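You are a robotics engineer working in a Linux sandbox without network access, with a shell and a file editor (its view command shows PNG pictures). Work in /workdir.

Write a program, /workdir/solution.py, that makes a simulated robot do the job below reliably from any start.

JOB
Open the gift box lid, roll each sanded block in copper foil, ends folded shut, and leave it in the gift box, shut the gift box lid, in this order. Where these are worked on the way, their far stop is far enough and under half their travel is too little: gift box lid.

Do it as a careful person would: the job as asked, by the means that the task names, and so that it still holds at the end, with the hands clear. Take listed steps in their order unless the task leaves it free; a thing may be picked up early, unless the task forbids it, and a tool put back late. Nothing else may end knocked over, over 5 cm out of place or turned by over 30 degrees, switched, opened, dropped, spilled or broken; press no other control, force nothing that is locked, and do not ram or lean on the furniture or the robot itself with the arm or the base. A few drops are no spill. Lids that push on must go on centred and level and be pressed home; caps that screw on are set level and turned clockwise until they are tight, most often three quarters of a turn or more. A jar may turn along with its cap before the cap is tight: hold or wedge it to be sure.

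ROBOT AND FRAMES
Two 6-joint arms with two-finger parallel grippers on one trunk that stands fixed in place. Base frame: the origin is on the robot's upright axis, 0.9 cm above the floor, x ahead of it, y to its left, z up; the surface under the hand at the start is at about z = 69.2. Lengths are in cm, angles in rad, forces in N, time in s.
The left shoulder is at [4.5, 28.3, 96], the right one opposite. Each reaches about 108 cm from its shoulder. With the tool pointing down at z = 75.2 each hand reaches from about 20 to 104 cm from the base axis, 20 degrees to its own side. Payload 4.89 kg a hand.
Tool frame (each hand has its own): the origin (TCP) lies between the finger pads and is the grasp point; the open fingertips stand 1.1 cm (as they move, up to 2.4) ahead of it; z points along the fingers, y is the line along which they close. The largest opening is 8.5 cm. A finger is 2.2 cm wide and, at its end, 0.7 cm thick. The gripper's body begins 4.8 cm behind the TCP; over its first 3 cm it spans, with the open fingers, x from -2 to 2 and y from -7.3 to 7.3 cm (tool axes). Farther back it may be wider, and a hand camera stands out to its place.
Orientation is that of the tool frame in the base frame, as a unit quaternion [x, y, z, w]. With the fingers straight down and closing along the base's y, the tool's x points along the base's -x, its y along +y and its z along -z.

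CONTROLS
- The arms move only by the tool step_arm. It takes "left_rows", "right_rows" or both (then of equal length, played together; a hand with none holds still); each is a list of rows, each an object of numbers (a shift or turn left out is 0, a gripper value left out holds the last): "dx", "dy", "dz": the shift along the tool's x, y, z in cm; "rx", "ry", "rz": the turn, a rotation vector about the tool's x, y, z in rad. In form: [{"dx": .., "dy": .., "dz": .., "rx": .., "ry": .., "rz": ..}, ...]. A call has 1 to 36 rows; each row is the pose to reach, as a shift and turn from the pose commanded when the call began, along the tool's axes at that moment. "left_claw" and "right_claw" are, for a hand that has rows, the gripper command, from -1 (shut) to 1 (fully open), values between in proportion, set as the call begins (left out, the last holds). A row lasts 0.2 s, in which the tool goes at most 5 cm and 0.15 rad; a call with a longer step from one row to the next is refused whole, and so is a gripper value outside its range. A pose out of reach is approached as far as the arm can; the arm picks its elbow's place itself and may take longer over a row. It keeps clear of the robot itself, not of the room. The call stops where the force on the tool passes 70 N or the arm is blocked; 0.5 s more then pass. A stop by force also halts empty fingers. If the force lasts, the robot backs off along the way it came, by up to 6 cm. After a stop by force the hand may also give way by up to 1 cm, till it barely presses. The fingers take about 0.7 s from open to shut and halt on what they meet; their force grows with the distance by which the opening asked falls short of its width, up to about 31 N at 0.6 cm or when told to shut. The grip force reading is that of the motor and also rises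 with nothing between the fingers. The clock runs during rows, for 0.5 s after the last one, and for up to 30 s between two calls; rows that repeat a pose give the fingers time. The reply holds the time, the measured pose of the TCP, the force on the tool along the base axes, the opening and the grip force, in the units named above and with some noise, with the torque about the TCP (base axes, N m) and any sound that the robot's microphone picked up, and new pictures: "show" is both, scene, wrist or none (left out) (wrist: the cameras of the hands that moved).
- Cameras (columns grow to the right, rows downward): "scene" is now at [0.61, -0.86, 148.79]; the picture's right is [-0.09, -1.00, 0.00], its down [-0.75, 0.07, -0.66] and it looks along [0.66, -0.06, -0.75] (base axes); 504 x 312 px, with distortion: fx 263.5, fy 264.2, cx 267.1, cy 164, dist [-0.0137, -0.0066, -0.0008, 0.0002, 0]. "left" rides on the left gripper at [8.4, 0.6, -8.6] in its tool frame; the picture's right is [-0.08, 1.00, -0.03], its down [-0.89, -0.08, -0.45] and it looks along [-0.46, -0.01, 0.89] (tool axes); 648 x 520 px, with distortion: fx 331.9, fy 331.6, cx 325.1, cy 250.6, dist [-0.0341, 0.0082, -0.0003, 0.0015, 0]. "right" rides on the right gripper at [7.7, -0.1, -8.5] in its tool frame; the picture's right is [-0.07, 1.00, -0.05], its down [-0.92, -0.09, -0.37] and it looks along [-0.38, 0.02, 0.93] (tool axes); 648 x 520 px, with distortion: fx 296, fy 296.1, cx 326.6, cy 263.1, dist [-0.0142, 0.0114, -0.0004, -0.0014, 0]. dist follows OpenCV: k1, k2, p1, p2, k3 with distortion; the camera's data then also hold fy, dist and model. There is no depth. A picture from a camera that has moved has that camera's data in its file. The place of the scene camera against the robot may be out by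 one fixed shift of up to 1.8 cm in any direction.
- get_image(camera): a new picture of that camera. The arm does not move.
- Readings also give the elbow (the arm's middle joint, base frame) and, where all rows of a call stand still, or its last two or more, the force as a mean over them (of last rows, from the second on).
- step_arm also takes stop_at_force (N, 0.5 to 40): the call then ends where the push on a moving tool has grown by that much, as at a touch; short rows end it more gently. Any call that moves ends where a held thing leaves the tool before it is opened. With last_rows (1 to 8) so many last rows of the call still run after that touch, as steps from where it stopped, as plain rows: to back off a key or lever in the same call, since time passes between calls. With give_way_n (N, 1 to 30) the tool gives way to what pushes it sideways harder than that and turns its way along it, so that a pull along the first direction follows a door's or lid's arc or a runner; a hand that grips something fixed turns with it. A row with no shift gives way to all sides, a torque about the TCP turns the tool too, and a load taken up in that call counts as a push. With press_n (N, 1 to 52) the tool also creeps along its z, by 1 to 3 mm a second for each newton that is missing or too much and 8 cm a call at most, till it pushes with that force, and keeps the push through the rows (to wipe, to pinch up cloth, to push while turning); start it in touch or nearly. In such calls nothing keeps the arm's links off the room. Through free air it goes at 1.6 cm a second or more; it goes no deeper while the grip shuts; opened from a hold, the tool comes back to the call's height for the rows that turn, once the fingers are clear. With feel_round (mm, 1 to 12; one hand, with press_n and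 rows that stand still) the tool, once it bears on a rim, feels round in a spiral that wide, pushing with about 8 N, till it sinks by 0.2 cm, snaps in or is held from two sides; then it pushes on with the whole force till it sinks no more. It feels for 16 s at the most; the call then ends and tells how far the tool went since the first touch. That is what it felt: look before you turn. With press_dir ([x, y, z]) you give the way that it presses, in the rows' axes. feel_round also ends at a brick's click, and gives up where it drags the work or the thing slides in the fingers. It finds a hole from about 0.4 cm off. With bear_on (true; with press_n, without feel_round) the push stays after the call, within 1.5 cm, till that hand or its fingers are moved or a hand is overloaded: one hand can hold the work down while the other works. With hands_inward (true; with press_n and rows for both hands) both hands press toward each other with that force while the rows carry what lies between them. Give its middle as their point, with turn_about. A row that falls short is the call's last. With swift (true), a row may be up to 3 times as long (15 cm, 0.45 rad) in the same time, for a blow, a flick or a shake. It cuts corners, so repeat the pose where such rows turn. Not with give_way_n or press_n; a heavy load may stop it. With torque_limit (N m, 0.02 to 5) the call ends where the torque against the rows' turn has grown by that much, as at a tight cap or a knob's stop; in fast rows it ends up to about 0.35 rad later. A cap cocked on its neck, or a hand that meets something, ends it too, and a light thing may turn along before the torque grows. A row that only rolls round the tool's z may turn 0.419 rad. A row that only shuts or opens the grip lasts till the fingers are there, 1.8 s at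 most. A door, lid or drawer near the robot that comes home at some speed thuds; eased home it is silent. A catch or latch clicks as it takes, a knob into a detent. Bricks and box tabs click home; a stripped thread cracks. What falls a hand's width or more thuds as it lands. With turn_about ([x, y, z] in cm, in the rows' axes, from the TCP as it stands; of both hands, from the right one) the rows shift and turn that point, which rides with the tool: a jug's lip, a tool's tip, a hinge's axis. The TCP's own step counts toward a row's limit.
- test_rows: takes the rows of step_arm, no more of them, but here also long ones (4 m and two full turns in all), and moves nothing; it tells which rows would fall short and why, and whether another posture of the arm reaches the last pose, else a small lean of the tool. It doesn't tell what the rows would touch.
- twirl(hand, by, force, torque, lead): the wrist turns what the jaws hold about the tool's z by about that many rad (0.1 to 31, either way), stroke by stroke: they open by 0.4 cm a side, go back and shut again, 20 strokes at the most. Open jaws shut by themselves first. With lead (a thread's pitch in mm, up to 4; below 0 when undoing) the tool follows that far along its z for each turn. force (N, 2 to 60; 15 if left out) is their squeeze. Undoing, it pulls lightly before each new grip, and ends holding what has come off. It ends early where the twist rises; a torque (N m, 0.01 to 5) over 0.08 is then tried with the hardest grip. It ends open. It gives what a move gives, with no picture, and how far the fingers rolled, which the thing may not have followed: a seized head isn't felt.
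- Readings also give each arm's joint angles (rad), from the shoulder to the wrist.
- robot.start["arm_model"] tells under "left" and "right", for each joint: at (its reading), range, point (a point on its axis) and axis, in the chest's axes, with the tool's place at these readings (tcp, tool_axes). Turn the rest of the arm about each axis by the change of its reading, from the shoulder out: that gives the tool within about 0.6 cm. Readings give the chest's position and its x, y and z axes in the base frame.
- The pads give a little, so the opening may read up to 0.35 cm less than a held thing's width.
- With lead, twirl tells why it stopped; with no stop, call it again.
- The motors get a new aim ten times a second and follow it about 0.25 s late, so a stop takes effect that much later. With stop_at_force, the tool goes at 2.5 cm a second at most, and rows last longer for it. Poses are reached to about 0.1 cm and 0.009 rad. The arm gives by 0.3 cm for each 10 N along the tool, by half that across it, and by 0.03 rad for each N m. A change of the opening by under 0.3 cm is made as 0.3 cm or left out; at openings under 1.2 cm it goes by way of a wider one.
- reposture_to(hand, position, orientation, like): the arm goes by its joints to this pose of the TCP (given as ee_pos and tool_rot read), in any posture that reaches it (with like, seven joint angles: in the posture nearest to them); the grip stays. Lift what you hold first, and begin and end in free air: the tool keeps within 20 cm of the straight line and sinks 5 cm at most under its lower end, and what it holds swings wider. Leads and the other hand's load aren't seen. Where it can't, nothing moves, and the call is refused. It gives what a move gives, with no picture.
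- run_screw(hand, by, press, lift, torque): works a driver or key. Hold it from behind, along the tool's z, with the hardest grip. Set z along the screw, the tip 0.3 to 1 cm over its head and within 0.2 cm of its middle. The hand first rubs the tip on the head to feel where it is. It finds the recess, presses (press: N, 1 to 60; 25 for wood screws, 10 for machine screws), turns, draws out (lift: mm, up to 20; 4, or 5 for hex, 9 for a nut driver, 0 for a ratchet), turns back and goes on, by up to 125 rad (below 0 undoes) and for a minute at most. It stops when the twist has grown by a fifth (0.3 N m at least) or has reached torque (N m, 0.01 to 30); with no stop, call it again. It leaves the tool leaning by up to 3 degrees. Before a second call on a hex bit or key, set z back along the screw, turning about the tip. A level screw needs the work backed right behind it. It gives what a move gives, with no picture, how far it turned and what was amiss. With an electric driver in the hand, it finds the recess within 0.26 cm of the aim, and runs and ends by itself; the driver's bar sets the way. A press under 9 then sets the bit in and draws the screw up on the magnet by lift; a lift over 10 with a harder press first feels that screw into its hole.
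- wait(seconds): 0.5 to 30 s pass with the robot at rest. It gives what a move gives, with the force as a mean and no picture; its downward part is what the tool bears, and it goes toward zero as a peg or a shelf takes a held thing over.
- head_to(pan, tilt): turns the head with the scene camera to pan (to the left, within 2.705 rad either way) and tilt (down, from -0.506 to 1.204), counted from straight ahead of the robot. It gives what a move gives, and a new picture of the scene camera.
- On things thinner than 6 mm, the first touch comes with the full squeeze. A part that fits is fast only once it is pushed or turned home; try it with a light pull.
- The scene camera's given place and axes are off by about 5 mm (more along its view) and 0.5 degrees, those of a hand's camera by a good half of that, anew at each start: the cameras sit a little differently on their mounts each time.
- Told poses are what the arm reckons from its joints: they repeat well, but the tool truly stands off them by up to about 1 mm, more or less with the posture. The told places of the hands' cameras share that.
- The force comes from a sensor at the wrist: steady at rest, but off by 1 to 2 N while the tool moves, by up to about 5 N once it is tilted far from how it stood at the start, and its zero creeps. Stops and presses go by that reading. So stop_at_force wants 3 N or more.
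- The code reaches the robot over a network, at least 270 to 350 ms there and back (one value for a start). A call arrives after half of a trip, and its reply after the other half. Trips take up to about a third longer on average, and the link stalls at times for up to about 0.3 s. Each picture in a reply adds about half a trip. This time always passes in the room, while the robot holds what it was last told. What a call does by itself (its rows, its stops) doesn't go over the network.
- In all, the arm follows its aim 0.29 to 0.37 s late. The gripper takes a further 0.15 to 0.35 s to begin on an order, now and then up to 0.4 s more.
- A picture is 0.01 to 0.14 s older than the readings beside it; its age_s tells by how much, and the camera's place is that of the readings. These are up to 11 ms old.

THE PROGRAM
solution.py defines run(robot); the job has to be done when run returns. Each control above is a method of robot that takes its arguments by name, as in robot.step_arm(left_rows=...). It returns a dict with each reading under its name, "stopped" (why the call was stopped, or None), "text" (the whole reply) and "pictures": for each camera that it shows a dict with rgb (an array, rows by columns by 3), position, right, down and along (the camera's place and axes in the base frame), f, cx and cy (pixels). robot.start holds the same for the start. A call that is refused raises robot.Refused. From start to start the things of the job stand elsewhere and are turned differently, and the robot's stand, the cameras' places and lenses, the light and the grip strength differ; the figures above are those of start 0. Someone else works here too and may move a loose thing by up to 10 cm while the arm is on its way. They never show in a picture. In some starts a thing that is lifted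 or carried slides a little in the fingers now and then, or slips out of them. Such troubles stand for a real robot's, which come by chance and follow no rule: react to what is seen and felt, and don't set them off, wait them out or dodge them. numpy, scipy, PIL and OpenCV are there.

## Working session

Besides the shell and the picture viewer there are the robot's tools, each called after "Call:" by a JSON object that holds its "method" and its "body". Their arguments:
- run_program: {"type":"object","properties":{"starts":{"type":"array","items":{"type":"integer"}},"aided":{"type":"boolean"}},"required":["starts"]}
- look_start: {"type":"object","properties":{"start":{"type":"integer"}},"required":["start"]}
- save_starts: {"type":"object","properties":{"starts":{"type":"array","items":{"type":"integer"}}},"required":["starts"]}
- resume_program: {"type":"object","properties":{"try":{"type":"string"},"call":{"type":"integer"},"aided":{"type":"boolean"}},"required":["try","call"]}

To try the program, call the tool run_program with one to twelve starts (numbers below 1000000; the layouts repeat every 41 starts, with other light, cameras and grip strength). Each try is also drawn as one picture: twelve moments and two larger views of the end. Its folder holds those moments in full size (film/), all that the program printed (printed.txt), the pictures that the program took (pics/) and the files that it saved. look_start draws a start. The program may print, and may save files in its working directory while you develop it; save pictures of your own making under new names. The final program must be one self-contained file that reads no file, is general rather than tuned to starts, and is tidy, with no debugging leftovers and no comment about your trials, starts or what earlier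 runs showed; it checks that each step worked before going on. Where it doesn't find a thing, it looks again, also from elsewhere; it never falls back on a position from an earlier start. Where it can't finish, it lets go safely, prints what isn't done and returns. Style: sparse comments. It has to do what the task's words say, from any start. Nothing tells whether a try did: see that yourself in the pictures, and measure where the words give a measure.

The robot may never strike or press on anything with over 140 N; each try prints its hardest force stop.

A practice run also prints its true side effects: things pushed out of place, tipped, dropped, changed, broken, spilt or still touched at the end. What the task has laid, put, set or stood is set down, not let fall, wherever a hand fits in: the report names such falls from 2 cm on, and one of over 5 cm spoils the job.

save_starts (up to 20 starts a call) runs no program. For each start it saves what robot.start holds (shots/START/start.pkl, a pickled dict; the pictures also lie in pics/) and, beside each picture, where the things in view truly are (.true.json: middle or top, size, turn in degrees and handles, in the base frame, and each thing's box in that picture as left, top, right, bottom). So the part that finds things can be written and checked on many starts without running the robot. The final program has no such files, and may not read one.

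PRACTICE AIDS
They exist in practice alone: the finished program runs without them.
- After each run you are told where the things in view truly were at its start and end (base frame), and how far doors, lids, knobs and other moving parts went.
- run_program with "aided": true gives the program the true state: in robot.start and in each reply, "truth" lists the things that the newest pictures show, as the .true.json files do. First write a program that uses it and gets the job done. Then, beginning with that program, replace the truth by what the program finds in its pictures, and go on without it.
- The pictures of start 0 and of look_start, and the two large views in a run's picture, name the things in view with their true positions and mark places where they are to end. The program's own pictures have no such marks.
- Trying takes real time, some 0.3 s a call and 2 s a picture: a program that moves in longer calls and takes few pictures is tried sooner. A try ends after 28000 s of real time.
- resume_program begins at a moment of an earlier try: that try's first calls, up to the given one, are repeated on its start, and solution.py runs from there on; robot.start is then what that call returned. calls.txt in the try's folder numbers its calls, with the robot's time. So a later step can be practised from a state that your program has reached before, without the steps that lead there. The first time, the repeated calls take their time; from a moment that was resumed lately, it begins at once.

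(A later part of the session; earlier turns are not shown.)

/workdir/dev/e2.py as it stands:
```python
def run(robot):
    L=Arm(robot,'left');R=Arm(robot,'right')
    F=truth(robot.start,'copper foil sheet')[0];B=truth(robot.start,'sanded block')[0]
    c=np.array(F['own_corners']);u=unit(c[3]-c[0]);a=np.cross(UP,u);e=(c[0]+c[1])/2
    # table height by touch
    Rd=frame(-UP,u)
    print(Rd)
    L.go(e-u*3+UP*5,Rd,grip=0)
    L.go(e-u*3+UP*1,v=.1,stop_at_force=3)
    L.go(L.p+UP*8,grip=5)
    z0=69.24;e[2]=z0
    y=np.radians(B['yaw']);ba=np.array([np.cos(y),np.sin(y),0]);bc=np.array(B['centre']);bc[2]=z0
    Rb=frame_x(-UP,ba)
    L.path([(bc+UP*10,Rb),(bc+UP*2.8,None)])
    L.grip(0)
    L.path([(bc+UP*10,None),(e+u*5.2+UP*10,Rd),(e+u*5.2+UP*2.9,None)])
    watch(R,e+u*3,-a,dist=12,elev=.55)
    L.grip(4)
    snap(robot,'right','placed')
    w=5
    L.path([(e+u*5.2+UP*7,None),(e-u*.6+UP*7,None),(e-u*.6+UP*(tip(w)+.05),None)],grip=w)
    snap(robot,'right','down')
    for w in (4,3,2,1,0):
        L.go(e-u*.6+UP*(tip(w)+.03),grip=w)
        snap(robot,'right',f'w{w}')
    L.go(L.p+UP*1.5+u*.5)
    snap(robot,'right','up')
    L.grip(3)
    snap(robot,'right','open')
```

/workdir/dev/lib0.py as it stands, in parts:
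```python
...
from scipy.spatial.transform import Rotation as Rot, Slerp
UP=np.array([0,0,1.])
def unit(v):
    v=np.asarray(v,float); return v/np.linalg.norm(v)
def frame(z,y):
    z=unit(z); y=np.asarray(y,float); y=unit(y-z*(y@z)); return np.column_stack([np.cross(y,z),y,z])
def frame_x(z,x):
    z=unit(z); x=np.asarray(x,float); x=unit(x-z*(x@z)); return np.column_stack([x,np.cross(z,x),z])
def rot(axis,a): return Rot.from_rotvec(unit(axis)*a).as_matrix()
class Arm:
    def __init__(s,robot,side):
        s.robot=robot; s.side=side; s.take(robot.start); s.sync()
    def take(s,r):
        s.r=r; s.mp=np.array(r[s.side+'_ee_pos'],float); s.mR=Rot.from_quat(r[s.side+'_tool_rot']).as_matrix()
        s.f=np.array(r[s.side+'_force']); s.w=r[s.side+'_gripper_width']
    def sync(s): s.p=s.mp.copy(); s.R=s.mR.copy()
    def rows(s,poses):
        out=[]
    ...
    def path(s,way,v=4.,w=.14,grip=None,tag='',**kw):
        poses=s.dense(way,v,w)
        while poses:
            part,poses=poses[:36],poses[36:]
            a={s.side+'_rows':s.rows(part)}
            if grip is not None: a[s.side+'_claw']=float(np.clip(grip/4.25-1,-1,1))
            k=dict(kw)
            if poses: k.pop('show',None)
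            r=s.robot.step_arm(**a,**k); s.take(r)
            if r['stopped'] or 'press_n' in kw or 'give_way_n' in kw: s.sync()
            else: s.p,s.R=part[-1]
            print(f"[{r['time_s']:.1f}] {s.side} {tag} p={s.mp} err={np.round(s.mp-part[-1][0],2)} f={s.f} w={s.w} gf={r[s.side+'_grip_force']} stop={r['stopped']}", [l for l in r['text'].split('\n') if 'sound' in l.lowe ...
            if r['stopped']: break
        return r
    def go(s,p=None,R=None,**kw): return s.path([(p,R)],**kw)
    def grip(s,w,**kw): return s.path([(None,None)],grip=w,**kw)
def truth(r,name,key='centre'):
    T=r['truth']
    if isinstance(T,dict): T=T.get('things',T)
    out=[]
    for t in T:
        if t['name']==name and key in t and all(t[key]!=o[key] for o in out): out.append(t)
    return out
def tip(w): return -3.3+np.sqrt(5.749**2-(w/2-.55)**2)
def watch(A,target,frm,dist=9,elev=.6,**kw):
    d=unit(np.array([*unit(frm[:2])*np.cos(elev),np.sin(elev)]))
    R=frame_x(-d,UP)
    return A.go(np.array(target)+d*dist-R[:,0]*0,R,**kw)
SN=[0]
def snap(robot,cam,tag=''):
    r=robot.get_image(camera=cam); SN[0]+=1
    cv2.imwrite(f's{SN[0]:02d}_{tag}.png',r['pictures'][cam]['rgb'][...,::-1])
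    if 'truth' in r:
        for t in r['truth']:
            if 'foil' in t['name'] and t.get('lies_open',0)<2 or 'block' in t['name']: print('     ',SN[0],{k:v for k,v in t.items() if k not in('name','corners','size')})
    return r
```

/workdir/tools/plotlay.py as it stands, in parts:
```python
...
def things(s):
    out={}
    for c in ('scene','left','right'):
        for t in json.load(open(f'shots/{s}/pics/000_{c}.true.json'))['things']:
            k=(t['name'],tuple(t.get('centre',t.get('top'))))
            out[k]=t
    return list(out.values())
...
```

View /tmp/m.png

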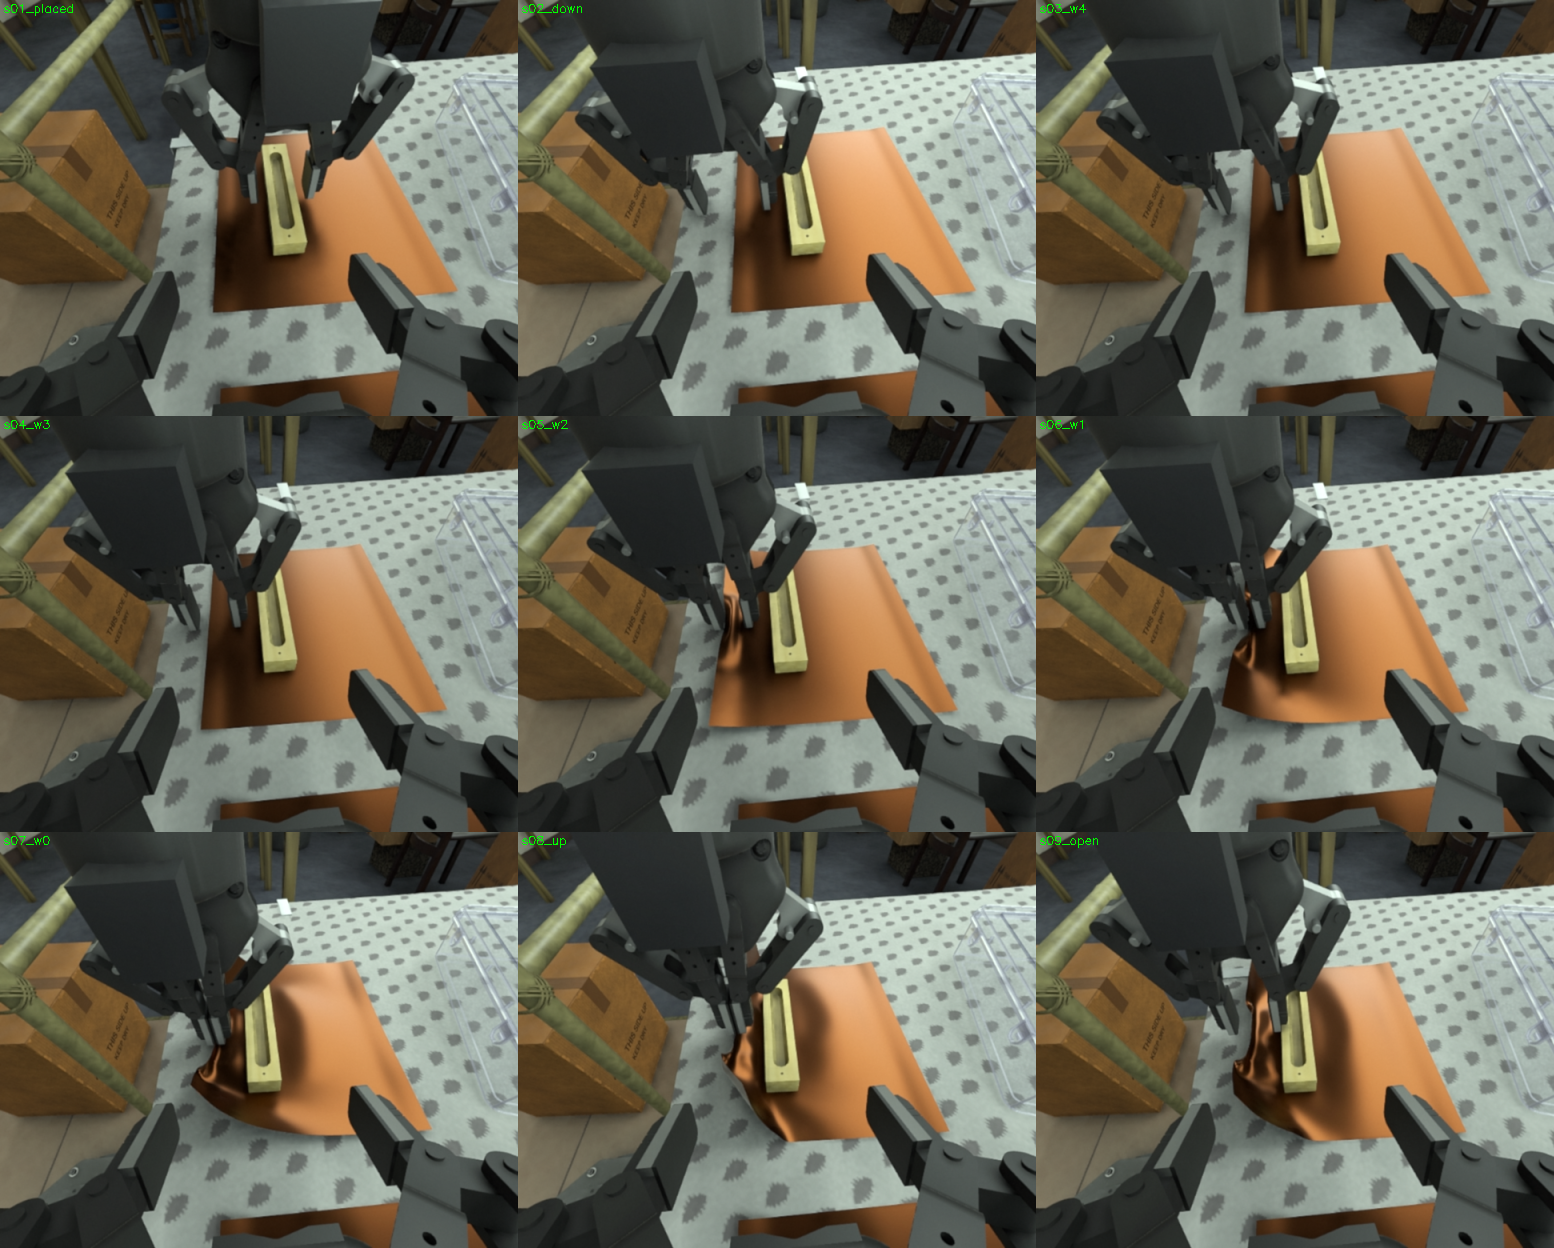

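Call:
{"method": "save_starts", "body": {"starts": [45,86,127,168,209,250,291]}}

```text
shots/45: start.pkl, pics/000_scene.true.json, pics/000_right.true.json, pics/000_left.true.json
shots/86: start.pkl, pics/000_scene.true.json, pics/000_right.true.json, pics/000_left.true.json
shots/127: start.pkl, pics/000_scene.true.json, pics/000_right.true.json, pics/000_left.true.json
shots/168: start.pkl, pics/000_scene.true.json, pics/000_right.true.json, pics/000_left.true.json
shots/209: start.pkl, pics/000_scene.true.json, pics/000_right.true.json, pics/000_left.true.json
shots/250: start.pkl, pics/000_scene.true.json, pics/000_right.true.json, pics/000_left.true.json
shots/291: start.pkl, pics/000_scene.true.json, pics/000_right.true.json, pics/000_left.true.json
```

```bash
cd /workdir; python3 - <<'E'
import pickle,sys
sys.path.insert(0,'tools')
from plotlay import things
K={}
for i,s in enumerate([4,45,86,127,168,209,250,291]):
    d=pickle.load(open(f'shots/{s}/start.pkl','rb'));K[d['pictures']['left']['f']]=i
    print(s,d['left_ee_pos'],[(p['f'],p['rgb'].shape[:2],p['model']) for p in d['pictures'].values()],[(t['centre'],t.get('size')) for t in things(s) if 'block' in t['name'] or 'lid' in t['name']][:2])
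open('dev/var.py','w').write(f"VAR={K}\n")
E
python3 -c "import mujoco" ; pip list 2>/dev/null | head -30; free -g
```

```text
4 [66.01, 22.85, 107.87] [(254.3, (312, 504), 'radial'), (332.1, (520, 648), 'radial'), (378.3, (520, 648), 'radial')] [([87.2, 4.2, 75.5], None), ([71.2, 23.3, 71.0], [12.1, 2.6, 1.8])]
45 [66.67, 36.28, 108.14] [(231.4, (312, 504), 'radial'), (355.0, (520, 648), 'radial'), (346.4, (520, 648), 'radial')] [([87.2, 4.2, 75.5], None), ([71.2, 23.3, 71.0], [12.1, 2.6, 1.8])]
86 [63.89, 32.15, 108.46] [(248.6, (312, 504), 'radial'), (329.4, (520, 648), 'radial'), (336.0, (520, 648), 'radial')] [([87.2, 4.2, 75.5], None), ([71.2, 23.3, 71.0], [12.1, 2.6, 1.8])]
127 [65.01, 31.37, 109.11] [(261.5, (312, 504), 'radial'), (344.4, (520, 648), 'radial'), (346.1, (520, 648), 'radial')] [([87.2, 4.2, 75.5], None), ([71.2, 23.3, 71.0], [12.1, 2.6, 1.8])]
168 [51.77, 21.41, 109.47] [(228.5, (312, 504), 'radial'), (328.0, (520, 648), 'radial'), (336.0, (520, 648), 'radial')] [([87.2, 4.2, 75.5], None), ([71.2, 23.3, 71.0], [12.1, 2.6, 1.8])]
209 [54.4, 29.09, 106.19] [(212.0, (312, 504), 'radial'), (307.6, (520, 648), 'radial'), (308.0, (520, 648), 'radial')] [([87.2, 4.2, 75.5], None), ([71.2, 23.3, 71.0], [12.1, 2.6, 1.8])]
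250 [58.0, 32.0, 108.87] [(238.9, (312, 504), 'radial'), (325.0, (520, 648), 'radial'), (347.5, (520, 648), 'radial')] [([87.2, 4.2, 75.5], None), ([71.2, 23.3, 71.0], [12.1, 2.6, 1.8])]
291 [62.18, 33.62, 106.34] [(255.2, (312, 504), 'radial'), (350.8, (520, 648), 'radial'), (286.3, (520, 648), 'radial')] [([87.2, 4.2, 75.5], None), ([71.2, 23.3, 71.0], [12.1, 2.6, 1.8])]
               total        used        free      shared  buff/cache   available
Mem:               3           0           3           0           0           3
Swap:              0           0           0
```

```bash
cd /workdir; python3 - <<'E'
s=open('dev/lib0.py').read()
s=s.replace("UP=np.array","import builtins\ndef print(*a):\n    with open('log.txt','a') as f: builtins.print(*a,file=f)\nUP=np.array",1)
s=s.replace("stop={r['stopped']}","stop={(r['stopped'] or '')[:90]}")
s+='''
def variant(robot): return VAR.get(robot.start['pictures']['left']['f'],0)
'''
open('dev/lib0.py','w').write(s)
E
cat > dev/e3.py <<'E'
def run(robot):
    V=variant(robot)
    L=Arm(robot,'left');R=Arm(robot,'right')
    F=truth(robot.start,'copper foil sheet')[0];B=truth(robot.start,'sanded block')[0]
    c=np.array(F['own_corners']);u=unit(c[3]-c[0]);a=np.cross(UP,u);e=(c[0]+c[1])/2
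    Rd=frame(-UP,u);bl,bw,bh=B['size']
    z0=70.14;e[2]=z0
    y=np.radians(B['yaw']);ba=-np.array([np.cos(y),np.sin(y),0]);bc=np.array(B['centre']);bc[2]=z0
    Rb=frame_x(-UP,ba)
    L.path([(bc+UP*10,Rb),(bc+UP*2.8,None)],grip=4.5)
    L.grip(0)
    D=8.2
    L.path([(bc+UP*8,None),(e+u*D+UP*8,Rd),(e+u*D+UP*2.9,None)])
    L.grip(4)
    watch(R,e+u*6+UP,-a,dist=13,elev=.4)
    P=lambda x,z:e+u*x+UP*z
    if V in(0,2):
        w=2.2;xi=1.3
        L.path([(P(D,7),None),(P(xi-w/2,7),None)])
        L.path([(P(xi-w/2,4),None),(P(xi-w/2,tip(w)+.12),None)],grip=w,v=1)
        L.path([(P(xi,tip(w)+.12),None)],grip=0,v=.6)
        snap(robot,'right','pinch')
        x0=D-bw/2;r=x0-xi
        def pose(t,lean):
            q=P(x0-r*np.cos(t),r*np.sin(t)+.1) if t<np.pi/2 else P(x0-(r-bh)*np.cos(t),bh+(r-bh)*np.sin(t)+.1)
            Q=rot(a,lean)@Rd
            return q-Q[:,2]*2.4,Q
        if V==0:
            L.path([pose(t,0) for t in np.linspace(.1,1.9,12)])
        else:
            L.path([pose(t,t*.3) for t in np.linspace(.1,2.9,18)])
        snap(robot,'right','up')
        L.grip(3)
        snap(robot,'right','open')
        L.go(L.p-L.R[:,2]*5)
        snap(robot,'right','away')
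    else:
        L.path([(P(D,7),None),(P(-1.3,7),None)])
        L.path([(P(-1.3,4),None),(P(-1.3,tip(0)+.03),None)],grip=0,v=1)
        L.path([(P(-.6,tip(0)+.03),None),(P(.3,tip(0)+.4),None)],v=.3)
        snap(robot,'right','push')
        L.path([(P(.3,tip(0)+.05),None),(P(2,tip(0)+.05),None)],v=.5)
        snap(robot,'right','push2')
        L.path([(P(5,tip(0)+.05),None)],v=.5)
        snap(robot,'right','push3')
E
cat > tools/mk.sh <<'E'
#!/bin/bash
cd /workdir; cat dev/lib0.py dev/var.py "$@" > solution.py; python3 -m py_compile solution.py; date
E
chmod +x tools/mk.sh; tools/mk.sh dev/e3.py
```

```text
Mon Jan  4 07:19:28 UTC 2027
```

Call:
{"method": "run_program", "body": {"starts": [4,45,86], "aided": true}}

```text
start 4: the program ran to its end; ended at 29 s after 15 calls; force stops 0; side effects: none; picture: runs/007_start4/film.png
truly, at the start (base frame, cm): gift box lid middle [87.2, 4.2, 75.5], turned to -0.0 degrees (shut 0.0, open 175.0); gift box top [87.3, 4.1, 70.4], turned -137.0 degrees; copper foil sheet middle [57.5, 11.1, 70.2], its own corners [[48.7, 20.3, 70.4], [49.4, 1.3, 70.4], [66.3, 1.9, 70.4], [65.7, 20.9, 70.4]], 100% lying open; copper foil sheet middle [58.3, -11.9, 70.2], its own corners [[49.5, -2.7, 70.4], [50.1, -21.7, 70.4], [67.1, -21.1, 70.4], [66.5, -2.1, 70.4]], 100% lying open; sanded block middle [71.2, 23.3, 71.0], turned 109.0 degrees; sanded block middle [73.6, -19.3, 71.0], turned -28.0 degrees
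truly, at the end (base frame, cm): gift box lid middle [87.2, 4.2, 75.5], turned to -0.0 degrees (shut 0.0, open 175.0); gift box top [87.3, 4.1, 70.4], turned -137.0 degrees; copper foil sheet middle [57.5, 11.1, 70.2], its own corners [[48.7, 20.3, 70.4], [49.4, 1.3, 70.4], [66.3, 1.9, 70.4], [65.7, 20.9, 70.1]], 100% lying open; copper foil sheet middle [58.3, -11.9, 70.2], its own corners [[49.5, -2.7, 70.4], [50.1, -21.7, 70.4], [67.1, -21.1, 70.4], [66.5, -2.1, 70.4]], 100% lying open; sanded block middle [66.3, 19.1, 71.0], turned 167.0 degrees; sanded block middle [73.6, -19.3, 71.0], turned -28.0 degrees; gift box middle [87.1, 4.3, 72.5], turned -137.0 degrees
truly, parts that move: gift box lid turns from 0 (shut) to 175 (open) degrees: -0 at the start, -0 to -0 on the way, -0 at the end

start 45: the program ran to its end; ended at 28 s after 13 calls; force stops 0; side effects: none; picture: runs/007_start45/film.png
truly, at the start (base frame, cm): gift box lid middle [87.2, 4.2, 75.5], turned to -0.0 degrees (shut 0.0, open 175.0); gift box top [87.3, 4.1, 70.4], turned -137.0 degrees; copper foil sheet middle [57.5, 11.1, 70.2], its own corners [[48.7, 20.3, 70.4], [49.4, 1.3, 70.4], [66.3, 1.9, 70.4], [65.7, 20.9, 70.4]], 100% lying open; copper foil sheet middle [58.3, -11.9, 70.2], its own corners [[49.5, -2.7, 70.4], [50.1, -21.7, 70.4], [67.1, -21.1, 70.4], [66.5, -2.1, 70.4]], 100% lying open; sanded block middle [71.2, 23.3, 71.0], turned 109.0 degrees; sanded block middle [73.6, -19.3, 71.0], turned -28.0 degrees
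truly, at the end (base frame, cm): gift box lid middle [87.2, 4.2, 75.5], turned to -0.0 degrees (shut 0.0, open 175.0); gift box top [87.3, 4.1, 70.4], turned -137.0 degrees; copper foil sheet middle [57.5, 11.1, 70.2], its own corners [[48.7, 20.3, 70.4], [49.4, 1.3, 70.4], [66.3, 1.9, 70.4], [65.7, 20.9, 70.1]], 100% lying open; copper foil sheet middle [58.3, -11.9, 70.2], its own corners [[49.5, -2.7, 70.4], [50.1, -21.7, 70.4], [67.1, -21.1, 70.4], [66.5, -2.1, 70.4]], 100% lying open; sanded block middle [66.4, 19.2, 71.0], turned 166.0 degrees; sanded block middle [73.6, -19.3, 71.0], turned -28.0 degrees; gift box middle [87.1, 4.3, 72.5], turned -137.0 degrees
truly, parts that move: gift box lid turns from 0 (shut) to 175 (open) degrees: -0 at the start, -0 to -0 on the way, -0 at the end

start 86: the program ran to its end; ended at 26 s after 13 calls; force stops 0; side effects: none; picture: runs/007_start86/film.png
truly, at the start (base frame, cm): gift box lid middle [87.2, 4.2, 75.5], turned to -0.0 degrees (shut 0.0, open 175.0); gift box top [87.3, 4.1, 70.4], turned -137.0 degrees; copper foil sheet middle [57.5, 11.1, 70.2], its own corners [[48.7, 20.3, 70.4], [49.4, 1.3, 70.4], [66.3, 1.9, 70.4], [65.7, 20.9, 70.4]], 100% lying open; copper foil sheet middle [58.3, -11.9, 70.2], its own corners [[49.5, -2.7, 70.4], [50.1, -21.7, 70.4], [67.1, -21.1, 70.4], [66.5, -2.1, 70.4]], 100% lying open; sanded block middle [71.2, 23.3, 71.0], turned 109.0 degrees; sanded block middle [73.6, -19.3, 71.0], turned -28.0 degrees
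truly, at the end (base frame, cm): gift box lid middle [87.2, 4.2, 75.5], turned to -0.0 degrees (shut 0.0, open 175.0); gift box top [87.3, 4.1, 70.4], turned -137.0 degrees; copper foil sheet middle [57.5, 11.1, 70.2], its own corners [[48.7, 20.3, 70.4], [49.4, 1.3, 70.4], [66.3, 1.9, 70.4], [65.7, 20.9, 70.1]], 100% lying open; copper foil sheet middle [58.3, -11.9, 70.2], its own corners [[49.5, -2.7, 70.4], [50.1, -21.7, 70.4], [67.1, -21.1, 70.4], [66.5, -2.1, 70.4]], 100% lying open; sanded block middle [66.2, 19.1, 71.0], turned 166.0 degrees; sanded block middle [73.6, -19.3, 71.0], turned -28.0 degrees; gift box middle [87.1, 4.3, 72.5], turned -137.0 degrees
truly, parts that move: gift box lid turns from 0 (shut) to 175 (open) degrees: -0 at the start, -0 to -0 on the way, -0 at the end
```

```bash
cd /workdir; cat > tools/strip.py <<'E'
import sys,cv2,numpy as np,glob
# strip.py nruns cols scale [crop x0 y0 x1 y1] : snaps of the last n runs
n=sys.argv[1];c=int(sys.argv[2]);sc=float(sys.argv[3]);cr=list(map(int,sys.argv[4:8])) or [100,60,560,400]
R=sorted(glob.glob('/workdir/runs/*'),key=lambda d:int(d.split('/')[-1].split('_')[0]))
R=[d for d in R if d.split('/')[-1].split('_')[0].lstrip('0') in n[1:].split(',')] if n[0]=='r' else R[-int(n):]
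o=[]
for d in R:
    for f in sorted(glob.glob(d+'/s[0-9]*.png')):
        y=cv2.imread(f)[cr[1]:cr[3],cr[0]:cr[2]]
        y=(255*(y/255.)**.75).astype(np.uint8)
        y=cv2.resize(y,None,fx=sc,fy=sc,interpolation=cv2.INTER_AREA if sc<1 else cv2.INTER_CUBIC)
        cv2.putText(y,d.split('/')[-1][:3]+' '+f.split('/')[-1][1:-4],(3,12),0,.45,(0,255,0));o.append(y)
    while len(o)%c:o.append(o[0]*0)
cv2.imwrite('/tmp/m.png',np.vstack([np.hstack(o[i:i+c]) for i in range(0,len(o),c)]))
E
python3 tools/strip.py 3 4 .8; ls -l --time-style=full-iso runs/*/log.txt runs/*/film.png
```

```text
-rw-r--r-- 1 agent agent 1411997 1970-01-01 00:00:00.000000000 +0000 runs/004_start0/film.png
-rw-r--r-- 1 agent agent 1368296 1970-01-01 00:00:00.000000000 +0000 runs/005_start0/film.png
-rw-r--r-- 1 agent agent 1115072 1970-01-01 00:00:00.000000000 +0000 runs/007_start4/film.png
-rw-r--r-- 1 agent agent    3151 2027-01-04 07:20:14.862248934 +0000 runs/007_start4/log.txt
-rw-r--r-- 1 agent agent 1155451 1970-01-01 00:00:00.000000000 +0000 runs/007_start45/film.png
-rw-r--r-- 1 agent agent    2545 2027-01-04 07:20:11.227316244 +0000 runs/007_start45/log.txt
-rw-r--r-- 1 agent agent 1111469 1970-01-01 00:00:00.000000000 +0000 runs/007_start86/film.png
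-rw-r--r-- 1 agent agent    2548 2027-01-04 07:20:09.825721491 +0000 runs/007_start86/log.txt
```

View /tmp/m.png

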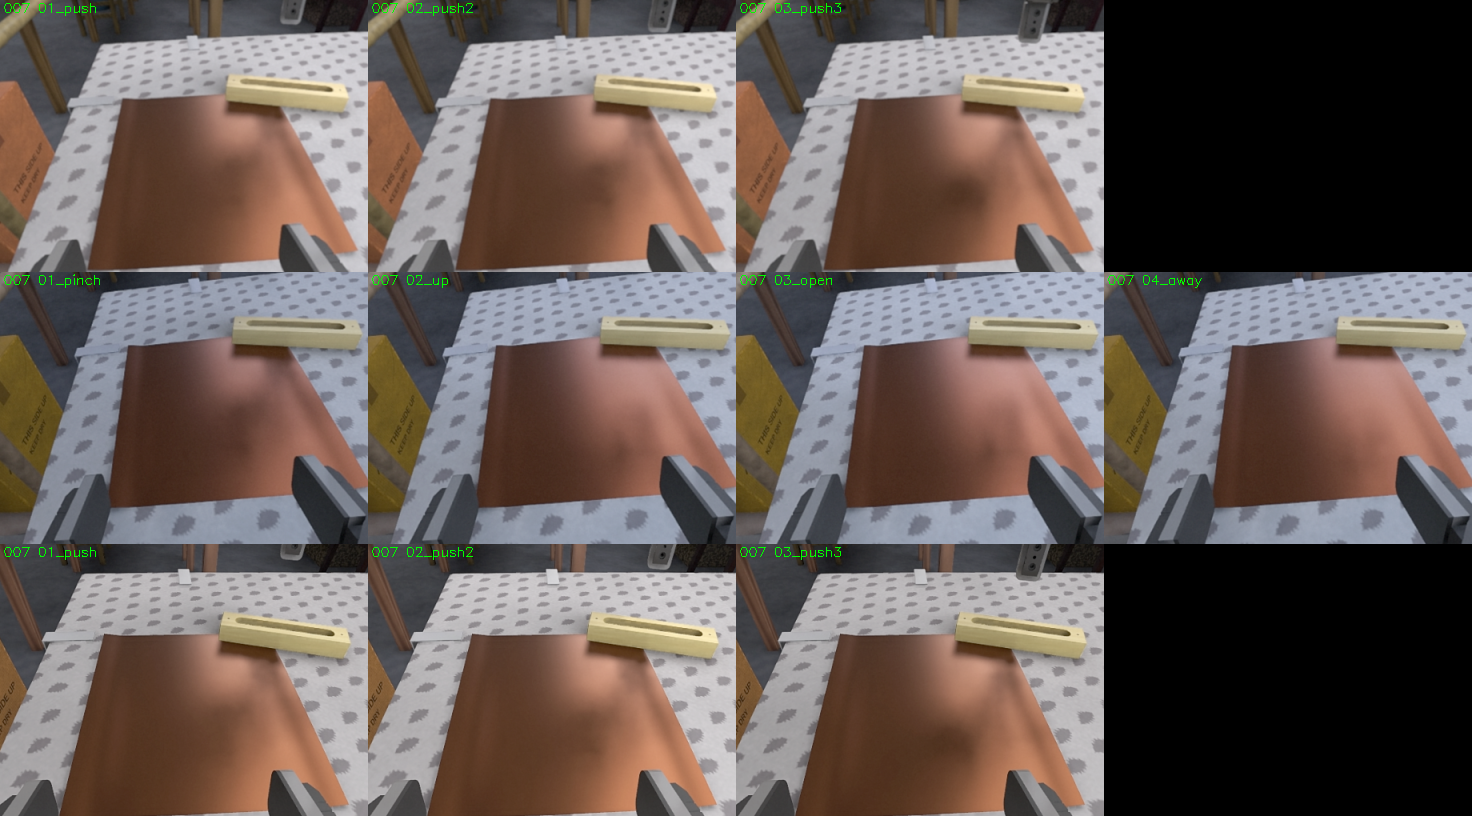

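```bash
cd /workdir; grep '^\[' runs/007_start4/log.txt | cut -c1-220 | head -7
```

```text
[4.1] left  p=[71.22 23.35 72.97] err=[0.02 0.05 0.03] f=[-0.4 -0.1  0.4] w=4.52 gf=0.1 stop= 
[6.5] left  p=[71.21 23.35 72.98] err=[0.01 0.05 0.04] f=[-0.4 -0.2  0.6] w=2.6 gf=33.1 stop= 
[9.5] left  p=[66.21 19.07 78.13] err=[8.97 7.98 5.09] f=[0.4 0.7 0. ] w=2.6 gf=32.4 stop= 
[11.1] left  p=[66.21 19.09 78.13] err=[8.97 8.   5.09] f=[0.3 0.5 0.2] w=4.04 gf=0.2 stop= 
[14.9] right  p=[55.39 -0.91 76.14] err=[-0.08  0.04 -0.06] f=[-2.1 -1.8  2. ] w=8.53 gf=0.0 stop= 
[16.7] left  p=[68.04 26.91 82.19] err=[18.79 16.1   5.05] f=[-0.7  0.4  0.2] w=4.04 gf=0.1 stop= 
[18.6] left  p=[68.09 26.91 77.8 ] err=[18.84 16.1   5.12] f=[ 0.2 -0.4  0.4] w=2.24 gf=0.1 stop= 
```

```bash
cd /workdir; python3 - <<'E'
s=open('dev/lib0.py').read()
s=s.replace("class Arm:",'''FLIP=np.diag([-1.,-1,1])
def rodr(k,a):
    K=np.array([[0,-k[2],k[1]],[k[2],0,-k[0]],[-k[1],k[0],0]]); return np.eye(3)+np.sin(a)*K+(1-np.cos(a))*K@K
class Chain:
    def __init__(s,start,side):
        m=start['arm_model'][side]; k=[0,1,3,4,5,6]; s.k=k
        C=np.array(start['chest axes'],float).T; o=np.array(start['chest position'],float)
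        s.q0=np.array(m['at'])[k]; s.lim=np.array(m['range'])[k]
        s.pt=np.array(m['point'])[k]@C.T+o; s.ax=np.array([unit(C@v) for v in np.array(m['axis'])[k]])
        s.p0=C@np.array(m['tcp'])+o; s.R0=C@Rot.from_matrix(np.array(m['tool_axes']).T).as_matrix()
    def fk(s,q):
        R=np.eye(3);t=np.zeros(3);P=[];A=[]
        for i in range(6):
            P.append(R@s.pt[i]+t);A.append(R@s.ax[i])
            Q=rodr(s.ax[i],q[i]-s.q0[i]); t=t+R@(s.pt[i]-Q@s.pt[i]); R=R@Q
        return R@s.p0+t,R@s.R0,np.array(P),np.array(A)
    def ik(s,p,R,q):
        q=np.array(q,float)
        for _ in range(60):
            p1,R1,P,A=s.fk(q); e=np.r_[(p-p1)/30,Rot.from_matrix(R@R1.T).as_rotvec()]
            if e@e<1e-7:
                q[5]=(q[5]+np.pi)%(2*np.pi)-np.pi
                return q
            J=np.vstack([np.cross(A,p1-P).T/30,A.T])
            d=J.T@np.linalg.solve(J@J.T+1e-3*np.eye(6),e); q+=d*min(1,.5/np.abs(d).max())
        return None
    def margin(s,q): return -1 if q is None else min((q-s.lim[:,0]).min(),(s.lim[:,1]-q).min())
class Arm:''')
s=s.replace("s.side=side; s.take","s.side=side; s.ch=Chain(robot.start if 'arm_model' in robot.start else START0,side); s.take")
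s=s.replace("        s.f=np.array(","        s.q=np.array(r[s.side+'_joint angles'])[s.ch.k]; s.f=np.array(")
s=s.replace("'give_way_n' in kw: s.sync()","'give_way_n' in kw or np.linalg.norm(s.mp-part[-1][0])>1.5: s.sync(); print('   TEXT',[l for l in r['text'].split('\\n') if not l.startswith(('left_','right_','chest','head','time'))])")
s=s.replace("    def grip(s,w","""    def travel(s,p,R,then=(),**kw):
        q1=s.ch.ik(np.asarray(p,float),R,s.q)
        if s.ch.margin(q1)<0: print('NO IK',p,q1); return s.path([(p,R),*then],**kw)
        n=int(max(np.abs(q1-s.q).max()/.3,1))+1
        way=[(s.p+(np.asarray(p)-s.p)*k/n,s.ch.fk(s.q+(q1-s.q)*k/n)[1]) for k in range(1,n)]
        return s.path(way+[(p,R),*then],**kw)
    def grip(s,w""")
s=s.replace("return A.go(np.array(target)","return A.travel(np.array(target)")
open('dev/lib0.py','w').write(s)
import pickle
d=pickle.load(open('shots/4/start.pkl','rb'))
open('dev/var.py','a').write("START0="+repr({k:d[k] for k in('arm_model','chest axes','chest position')})+"\n")
s=open('dev/e3.py').read()
s=s.replace("ba=-np.array","ba=np.array").replace("L.path([(bc+UP*10,Rb),(bc+UP*2.8,None)],grip=4.5)","L.travel(bc+UP*10,Rb,[(bc+UP*2.8,None)],grip=4.5)").replace("V=variant(robot)","V=variant(robot);print(V,robot.start['pictures']['left']['f'],__import__('os').getcwd())")
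open('dev/e3.py','w').write(s)
E
head -c 200 dev/var.py; grep -h -m1 . runs/007*/pics/000_left.json | grep -o '"f": [0-9.]*'; tools/mk.sh dev/e3.py
```

```text
VAR={378.3: 0, 346.4: 1, 336.0: 4, 346.1: 3, 308.0: 5, 347.5: 6, 286.3: 7}
START0={'arm_model': {'left': {'at': [0.09407, 0.3002, 0.0, 1.38649, 1.68721, 1.57062, 0.0925], 'range': [[-2.96706, 2.96706]"f": 378.3
"f": 346.4
"f": 336.0
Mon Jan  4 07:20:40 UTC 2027
```

```bash
cd /workdir; python3 - <<'E'
import pickle
K={}
for i,s in enumerate([4,45,86,127,168,209,250,291]):
    d=pickle.load(open(f'shots/{s}/start.pkl','rb'));K[d['pictures']['right']['f']]=i
d=pickle.load(open('shots/4/start.pkl','rb'))
open('dev/var.py','w').write(f"VAR={K}\n"+"START0="+repr({k:d[k] for k in('arm_model','chest axes','chest position')})+"\n")
E
sed -i "s/VAR.get(robot.start\['pictures'\]\['left'\]/VAR.get(robot.start['pictures']['right']/" dev/lib0.py; sed -i "s/key=lambda d:int(d.split('\/')\[-1\].split('_')\[0\])/key=lambda d:list(map(int,__import__('re').findall(r'\\\\d+',d)))/" tools/strip.py; tools/mk.sh dev/e3.py
```

```text
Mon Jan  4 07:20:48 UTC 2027
```

Call:
{"method": "run_program", "body": {"starts": [4,45,86], "aided": true}}

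```text
start 4: the program ran to its end; ended at 29 s after 15 calls; force stops 0; side effects: none; picture: runs/008_start4/film.png
truly, at the start (base frame, cm): gift box lid middle [87.2, 4.2, 75.5], turned to -0.0 degrees (shut 0.0, open 175.0); gift box top [87.3, 4.1, 70.4], turned -137.0 degrees; copper foil sheet middle [57.5, 11.1, 70.2], its own corners [[48.7, 20.3, 70.4], [49.4, 1.3, 70.4], [66.3, 1.9, 70.4], [65.7, 20.9, 70.4]], 100% lying open; copper foil sheet middle [58.3, -11.9, 70.2], its own corners [[49.5, -2.7, 70.4], [50.1, -21.7, 70.4], [67.1, -21.1, 70.4], [66.5, -2.1, 70.4]], 100% lying open; sanded block middle [71.2, 23.3, 71.0], turned 109.0 degrees; sanded block middle [73.6, -19.3, 71.0], turned -28.0 degrees
truly, at the end (base frame, cm): gift box lid middle [87.2, 4.2, 75.5], turned to -0.0 degrees (shut 0.0, open 175.0); gift box top [87.3, 4.1, 70.4], turned -137.0 degrees; copper foil sheet middle [57.9, 11.1, 70.2], its own corners [[49.1, 20.3, 70.2], [49.7, 1.3, 70.2], [66.7, 1.9, 70.4], [66.0, 20.9, 70.4]], 100% lying open; copper foil sheet middle [58.3, -11.9, 70.2], its own corners [[49.5, -2.7, 70.4], [50.1, -21.7, 70.4], [67.1, -21.1, 70.4], [66.5, -2.1, 70.4]], 100% lying open; sanded block middle [57.6, 11.0, 71.0], turned 92.0 degrees; sanded block middle [73.6, -19.3, 71.0], turned -28.0 degrees; gift box middle [87.1, 4.3, 72.5], turned -137.0 degrees
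truly, parts that move: gift box lid turns from 0 (shut) to 175 (open) degrees: -0 at the start, -0 to -0 on the way, -0 at the end

start 45: the program ran to its end; ended at 28 s after 13 calls; force stops 0; side effects: roll foil is still touched; picture: runs/008_start45/film.png
truly, at the start (base frame, cm): gift box lid middle [87.2, 4.2, 75.5], turned to -0.0 degrees (shut 0.0, open 175.0); gift box top [87.3, 4.1, 70.4], turned -137.0 degrees; copper foil sheet middle [57.5, 11.1, 70.2], its own corners [[48.7, 20.3, 70.4], [49.4, 1.3, 70.4], [66.3, 1.9, 70.4], [65.7, 20.9, 70.4]], 100% lying open; copper foil sheet middle [58.3, -11.9, 70.2], its own corners [[49.5, -2.7, 70.4], [50.1, -21.7, 70.4], [67.1, -21.1, 70.4], [66.5, -2.1, 70.4]], 100% lying open; sanded block middle [71.2, 23.3, 71.0], turned 109.0 degrees; sanded block middle [73.6, -19.3, 71.0], turned -28.0 degrees
truly, at the end (base frame, cm): gift box lid middle [87.2, 4.2, 75.5], turned to -0.0 degrees (shut 0.0, open 175.0); gift box top [87.3, 4.1, 70.4], turned -137.0 degrees; copper foil sheet middle [58.4, 11.1, 70.8], its own corners [[50.5, 18.7, 70.2], [51.3, 2.6, 70.8], [66.4, 1.9, 70.4], [65.7, 20.9, 70.4]], 82% lying open; copper foil sheet middle [58.3, -11.9, 70.2], its own corners [[49.5, -2.7, 70.4], [50.1, -21.7, 70.4], [67.1, -21.1, 70.4], [66.5, -2.1, 70.4]], 100% lying open; sanded block middle [57.3, 11.0, 71.0], turned 92.0 degrees; sanded block middle [73.6, -19.3, 71.0], turned -28.0 degrees; gift box middle [87.1, 4.3, 72.5], turned -137.0 degrees
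truly, parts that move: gift box lid turns from 0 (shut) to 175 (open) degrees: -0 at the start, -0 to -0 on the way, -0 at the end

start 86: the program ran to its end; ended at 28 s after 15 calls; force stops 0; side effects: none; picture: runs/008_start86/film.png
truly, at the start (base frame, cm): gift box lid middle [87.2, 4.2, 75.5], turned to -0.0 degrees (shut 0.0, open 175.0); gift box top [87.3, 4.1, 70.4], turned -137.0 degrees; copper foil sheet middle [57.5, 11.1, 70.2], its own corners [[48.7, 20.3, 70.4], [49.4, 1.3, 70.4], [66.3, 1.9, 70.4], [65.7, 20.9, 70.4]], 100% lying open; copper foil sheet middle [58.3, -11.9, 70.2], its own corners [[49.5, -2.7, 70.4], [50.1, -21.7, 70.4], [67.1, -21.1, 70.4], [66.5, -2.1, 70.4]], 100% lying open; sanded block middle [71.2, 23.3, 71.0], turned 109.0 degrees; sanded block middle [73.6, -19.3, 71.0], turned -28.0 degrees
truly, at the end (base frame, cm): gift box lid middle [87.2, 4.2, 75.5], turned to -0.0 degrees (shut 0.0, open 175.0); gift box top [87.3, 4.1, 70.4], turned -137.0 degrees; copper foil sheet middle [57.5, 11.1, 70.2], its own corners [[48.7, 20.3, 70.4], [49.4, 1.3, 70.4], [66.3, 1.9, 70.4], [65.7, 20.9, 70.4]], 100% lying open; copper foil sheet middle [58.3, -11.9, 70.2], its own corners [[49.5, -2.7, 70.4], [50.1, -21.7, 70.4], [67.1, -21.1, 70.4], [66.5, -2.1, 70.4]], 100% lying open; sanded block middle [57.3, 11.1, 71.0], turned 92.0 degrees; sanded block middle [73.6, -19.3, 71.0], turned -28.0 degrees; gift box middle [87.1, 4.3, 72.5], turned -137.0 degrees
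truly, parts that move: gift box lid turns from 0 (shut) to 175 (open) degrees: -0 at the start, -0 to -0 on the way, -0 at the end
```

```bash
cd /workdir; python3 tools/strip.py 3 4 .9 100 30 560 380; head -qn1 runs/*/log.txt | tail -3
```

```text
0 378.3 /workdir/runs/008_start4
1 346.4 /workdir/runs/008_start45
2 336.0 /workdir/runs/008_start86
```

View /tmp/m.png

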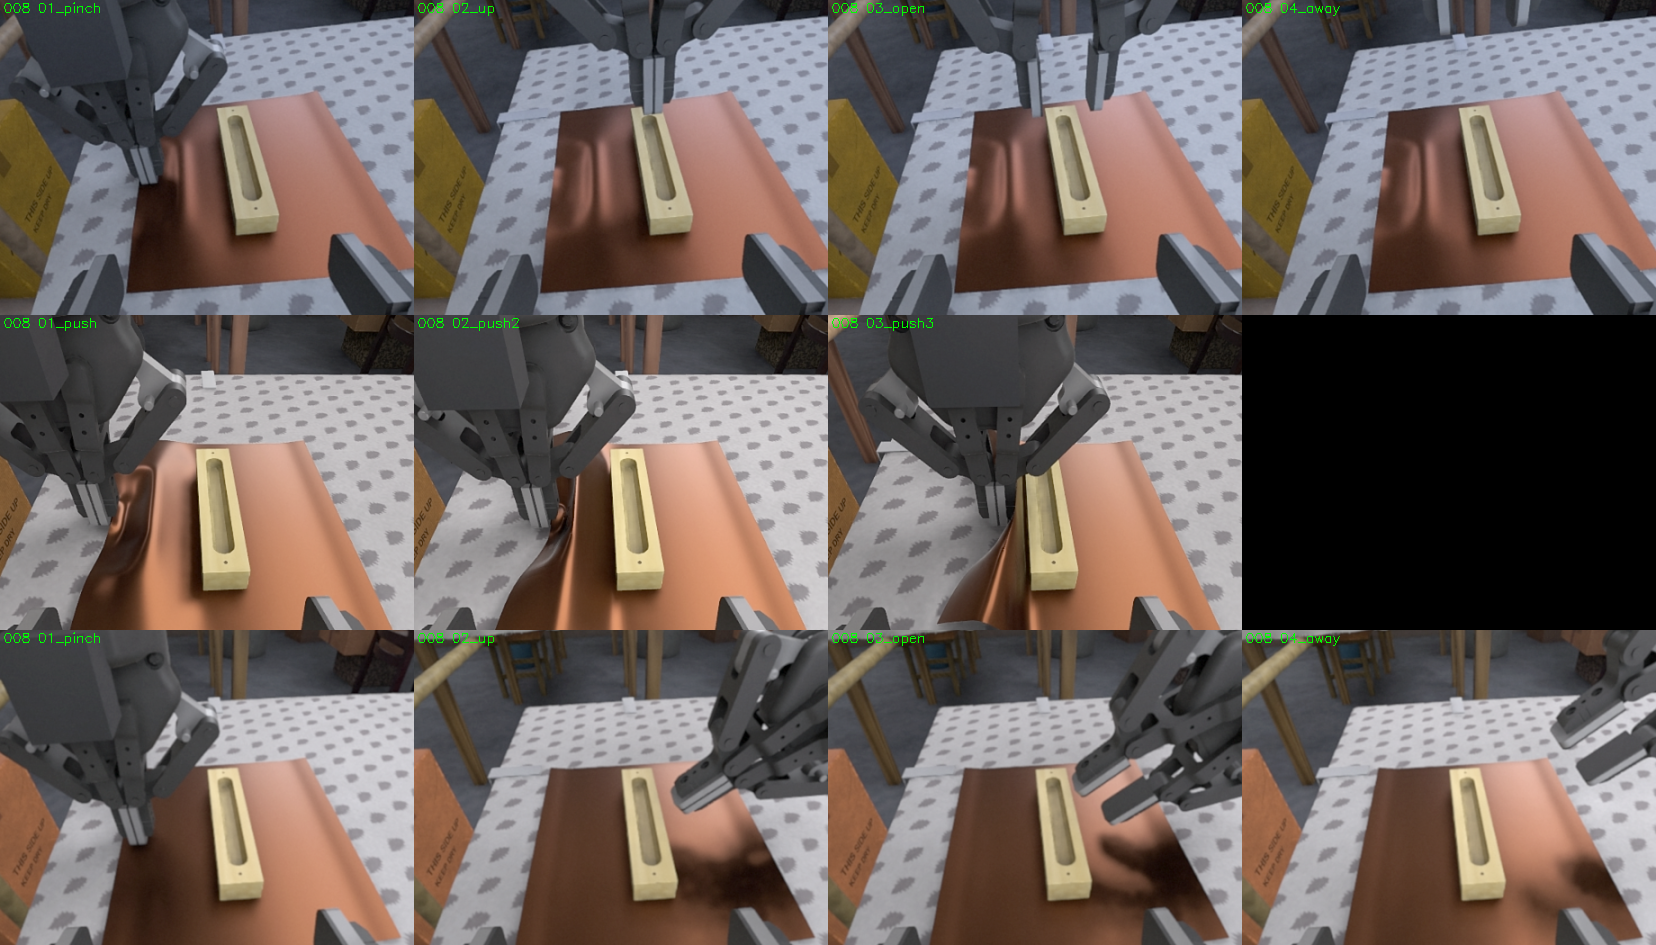

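```bash
cd /workdir; python3 - <<'E'
s=open('dev/lib0.py').read()
i=s.index("def variant")
s=s[:i]+'''def variant(robot): return int(__import__('re').findall(r'start(\\d+)',__import__('os').getcwd())[0])//41
'''
open('dev/lib0.py','w').write(s)
E
cat > dev/e4.py <<'E'
def run(robot):
    V=variant(robot)
    L=Arm(robot,'left');R=Arm(robot,'right')
    F=truth(robot.start,'copper foil sheet')[0];B=truth(robot.start,'sanded block')[0]
    c=np.array(F['own_corners']);u=unit(c[3]-c[0]);a=np.cross(UP,u);e=(c[0]+c[1])/2
    Rd=frame(-UP,u);bl,bw,bh=B['size']
    z0=70.14;e[2]=z0
    y=np.radians(B['yaw']);ba=np.array([np.cos(y),np.sin(y),0]);bc=np.array(B['centre']);bc[2]=z0
    Rb=frame_x(-UP,ba)
    L.travel(bc+UP*10,Rb,[(bc+UP*2.8,None)],grip=4.5)
    L.grip(0)
    D=7.6
    L.path([(bc+UP*8,None),(e+u*D+UP*8,Rd),(e+u*D+UP*2.9,None)])
    L.grip(4)
    watch(R,e+u*7+UP,-a,dist=14,elev=.35)
    P=lambda x,z:e+u*x+UP*z
    fork=V in(1,3)
    w=8.5 if fork else 0; hw=1.1 if fork else .7
    Q=frame_x(-UP,-u) if fork else Rd
    L.path([(P(D,7),None),(P(-hw-.6,7),Q)])
    L.go(P(-hw-.6,tip(w)+.6),grip=w,v=1.5)
    L.go(P(-hw-.6,tip(w)-.5),v=.1,stop_at_force=3)
    e[2]=L.mp[2]-tip(w);print('table',e[2])
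    T=lambda x,z:(P(x-hw,z+tip(w)),None)
    x0=D-bw/2;d0=.3 if V<2 else .15;k=.6 if V<2 else .5
    arc=lambda t:T(x0-(x0-d0-k*t)*np.cos(t),(x0-d0-k*t)*np.sin(t)+.02)
    L.path([T(-.6,.02)]+[arc(t) for t in np.linspace(0,.4,6)],v=.4)
    snap(robot,'right','lift')
    L.path([arc(t) for t in np.linspace(.5,1.,6)]+[T(x0-1.5,3.5),T(x0-.3,.6)],v=.7)
    snap(robot,'right','up')
    L.path([T(x0-.3,bh+.1),T(x0,bh+.35),T(x0+bw+2*hw,bh+.35)],v=.7)
    snap(robot,'right','over')
    L.path([T(x0+bw+2*hw+.3,bh),T(x0+bw+2*hw+.3,.5),T(x0+bw+2*hw+1,.5),T(x0+bw+2*hw+2,7)],v=.7)
    snap(robot,'right','away')
E
tools/mk.sh dev/e4.py
```

```text
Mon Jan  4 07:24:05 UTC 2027
```

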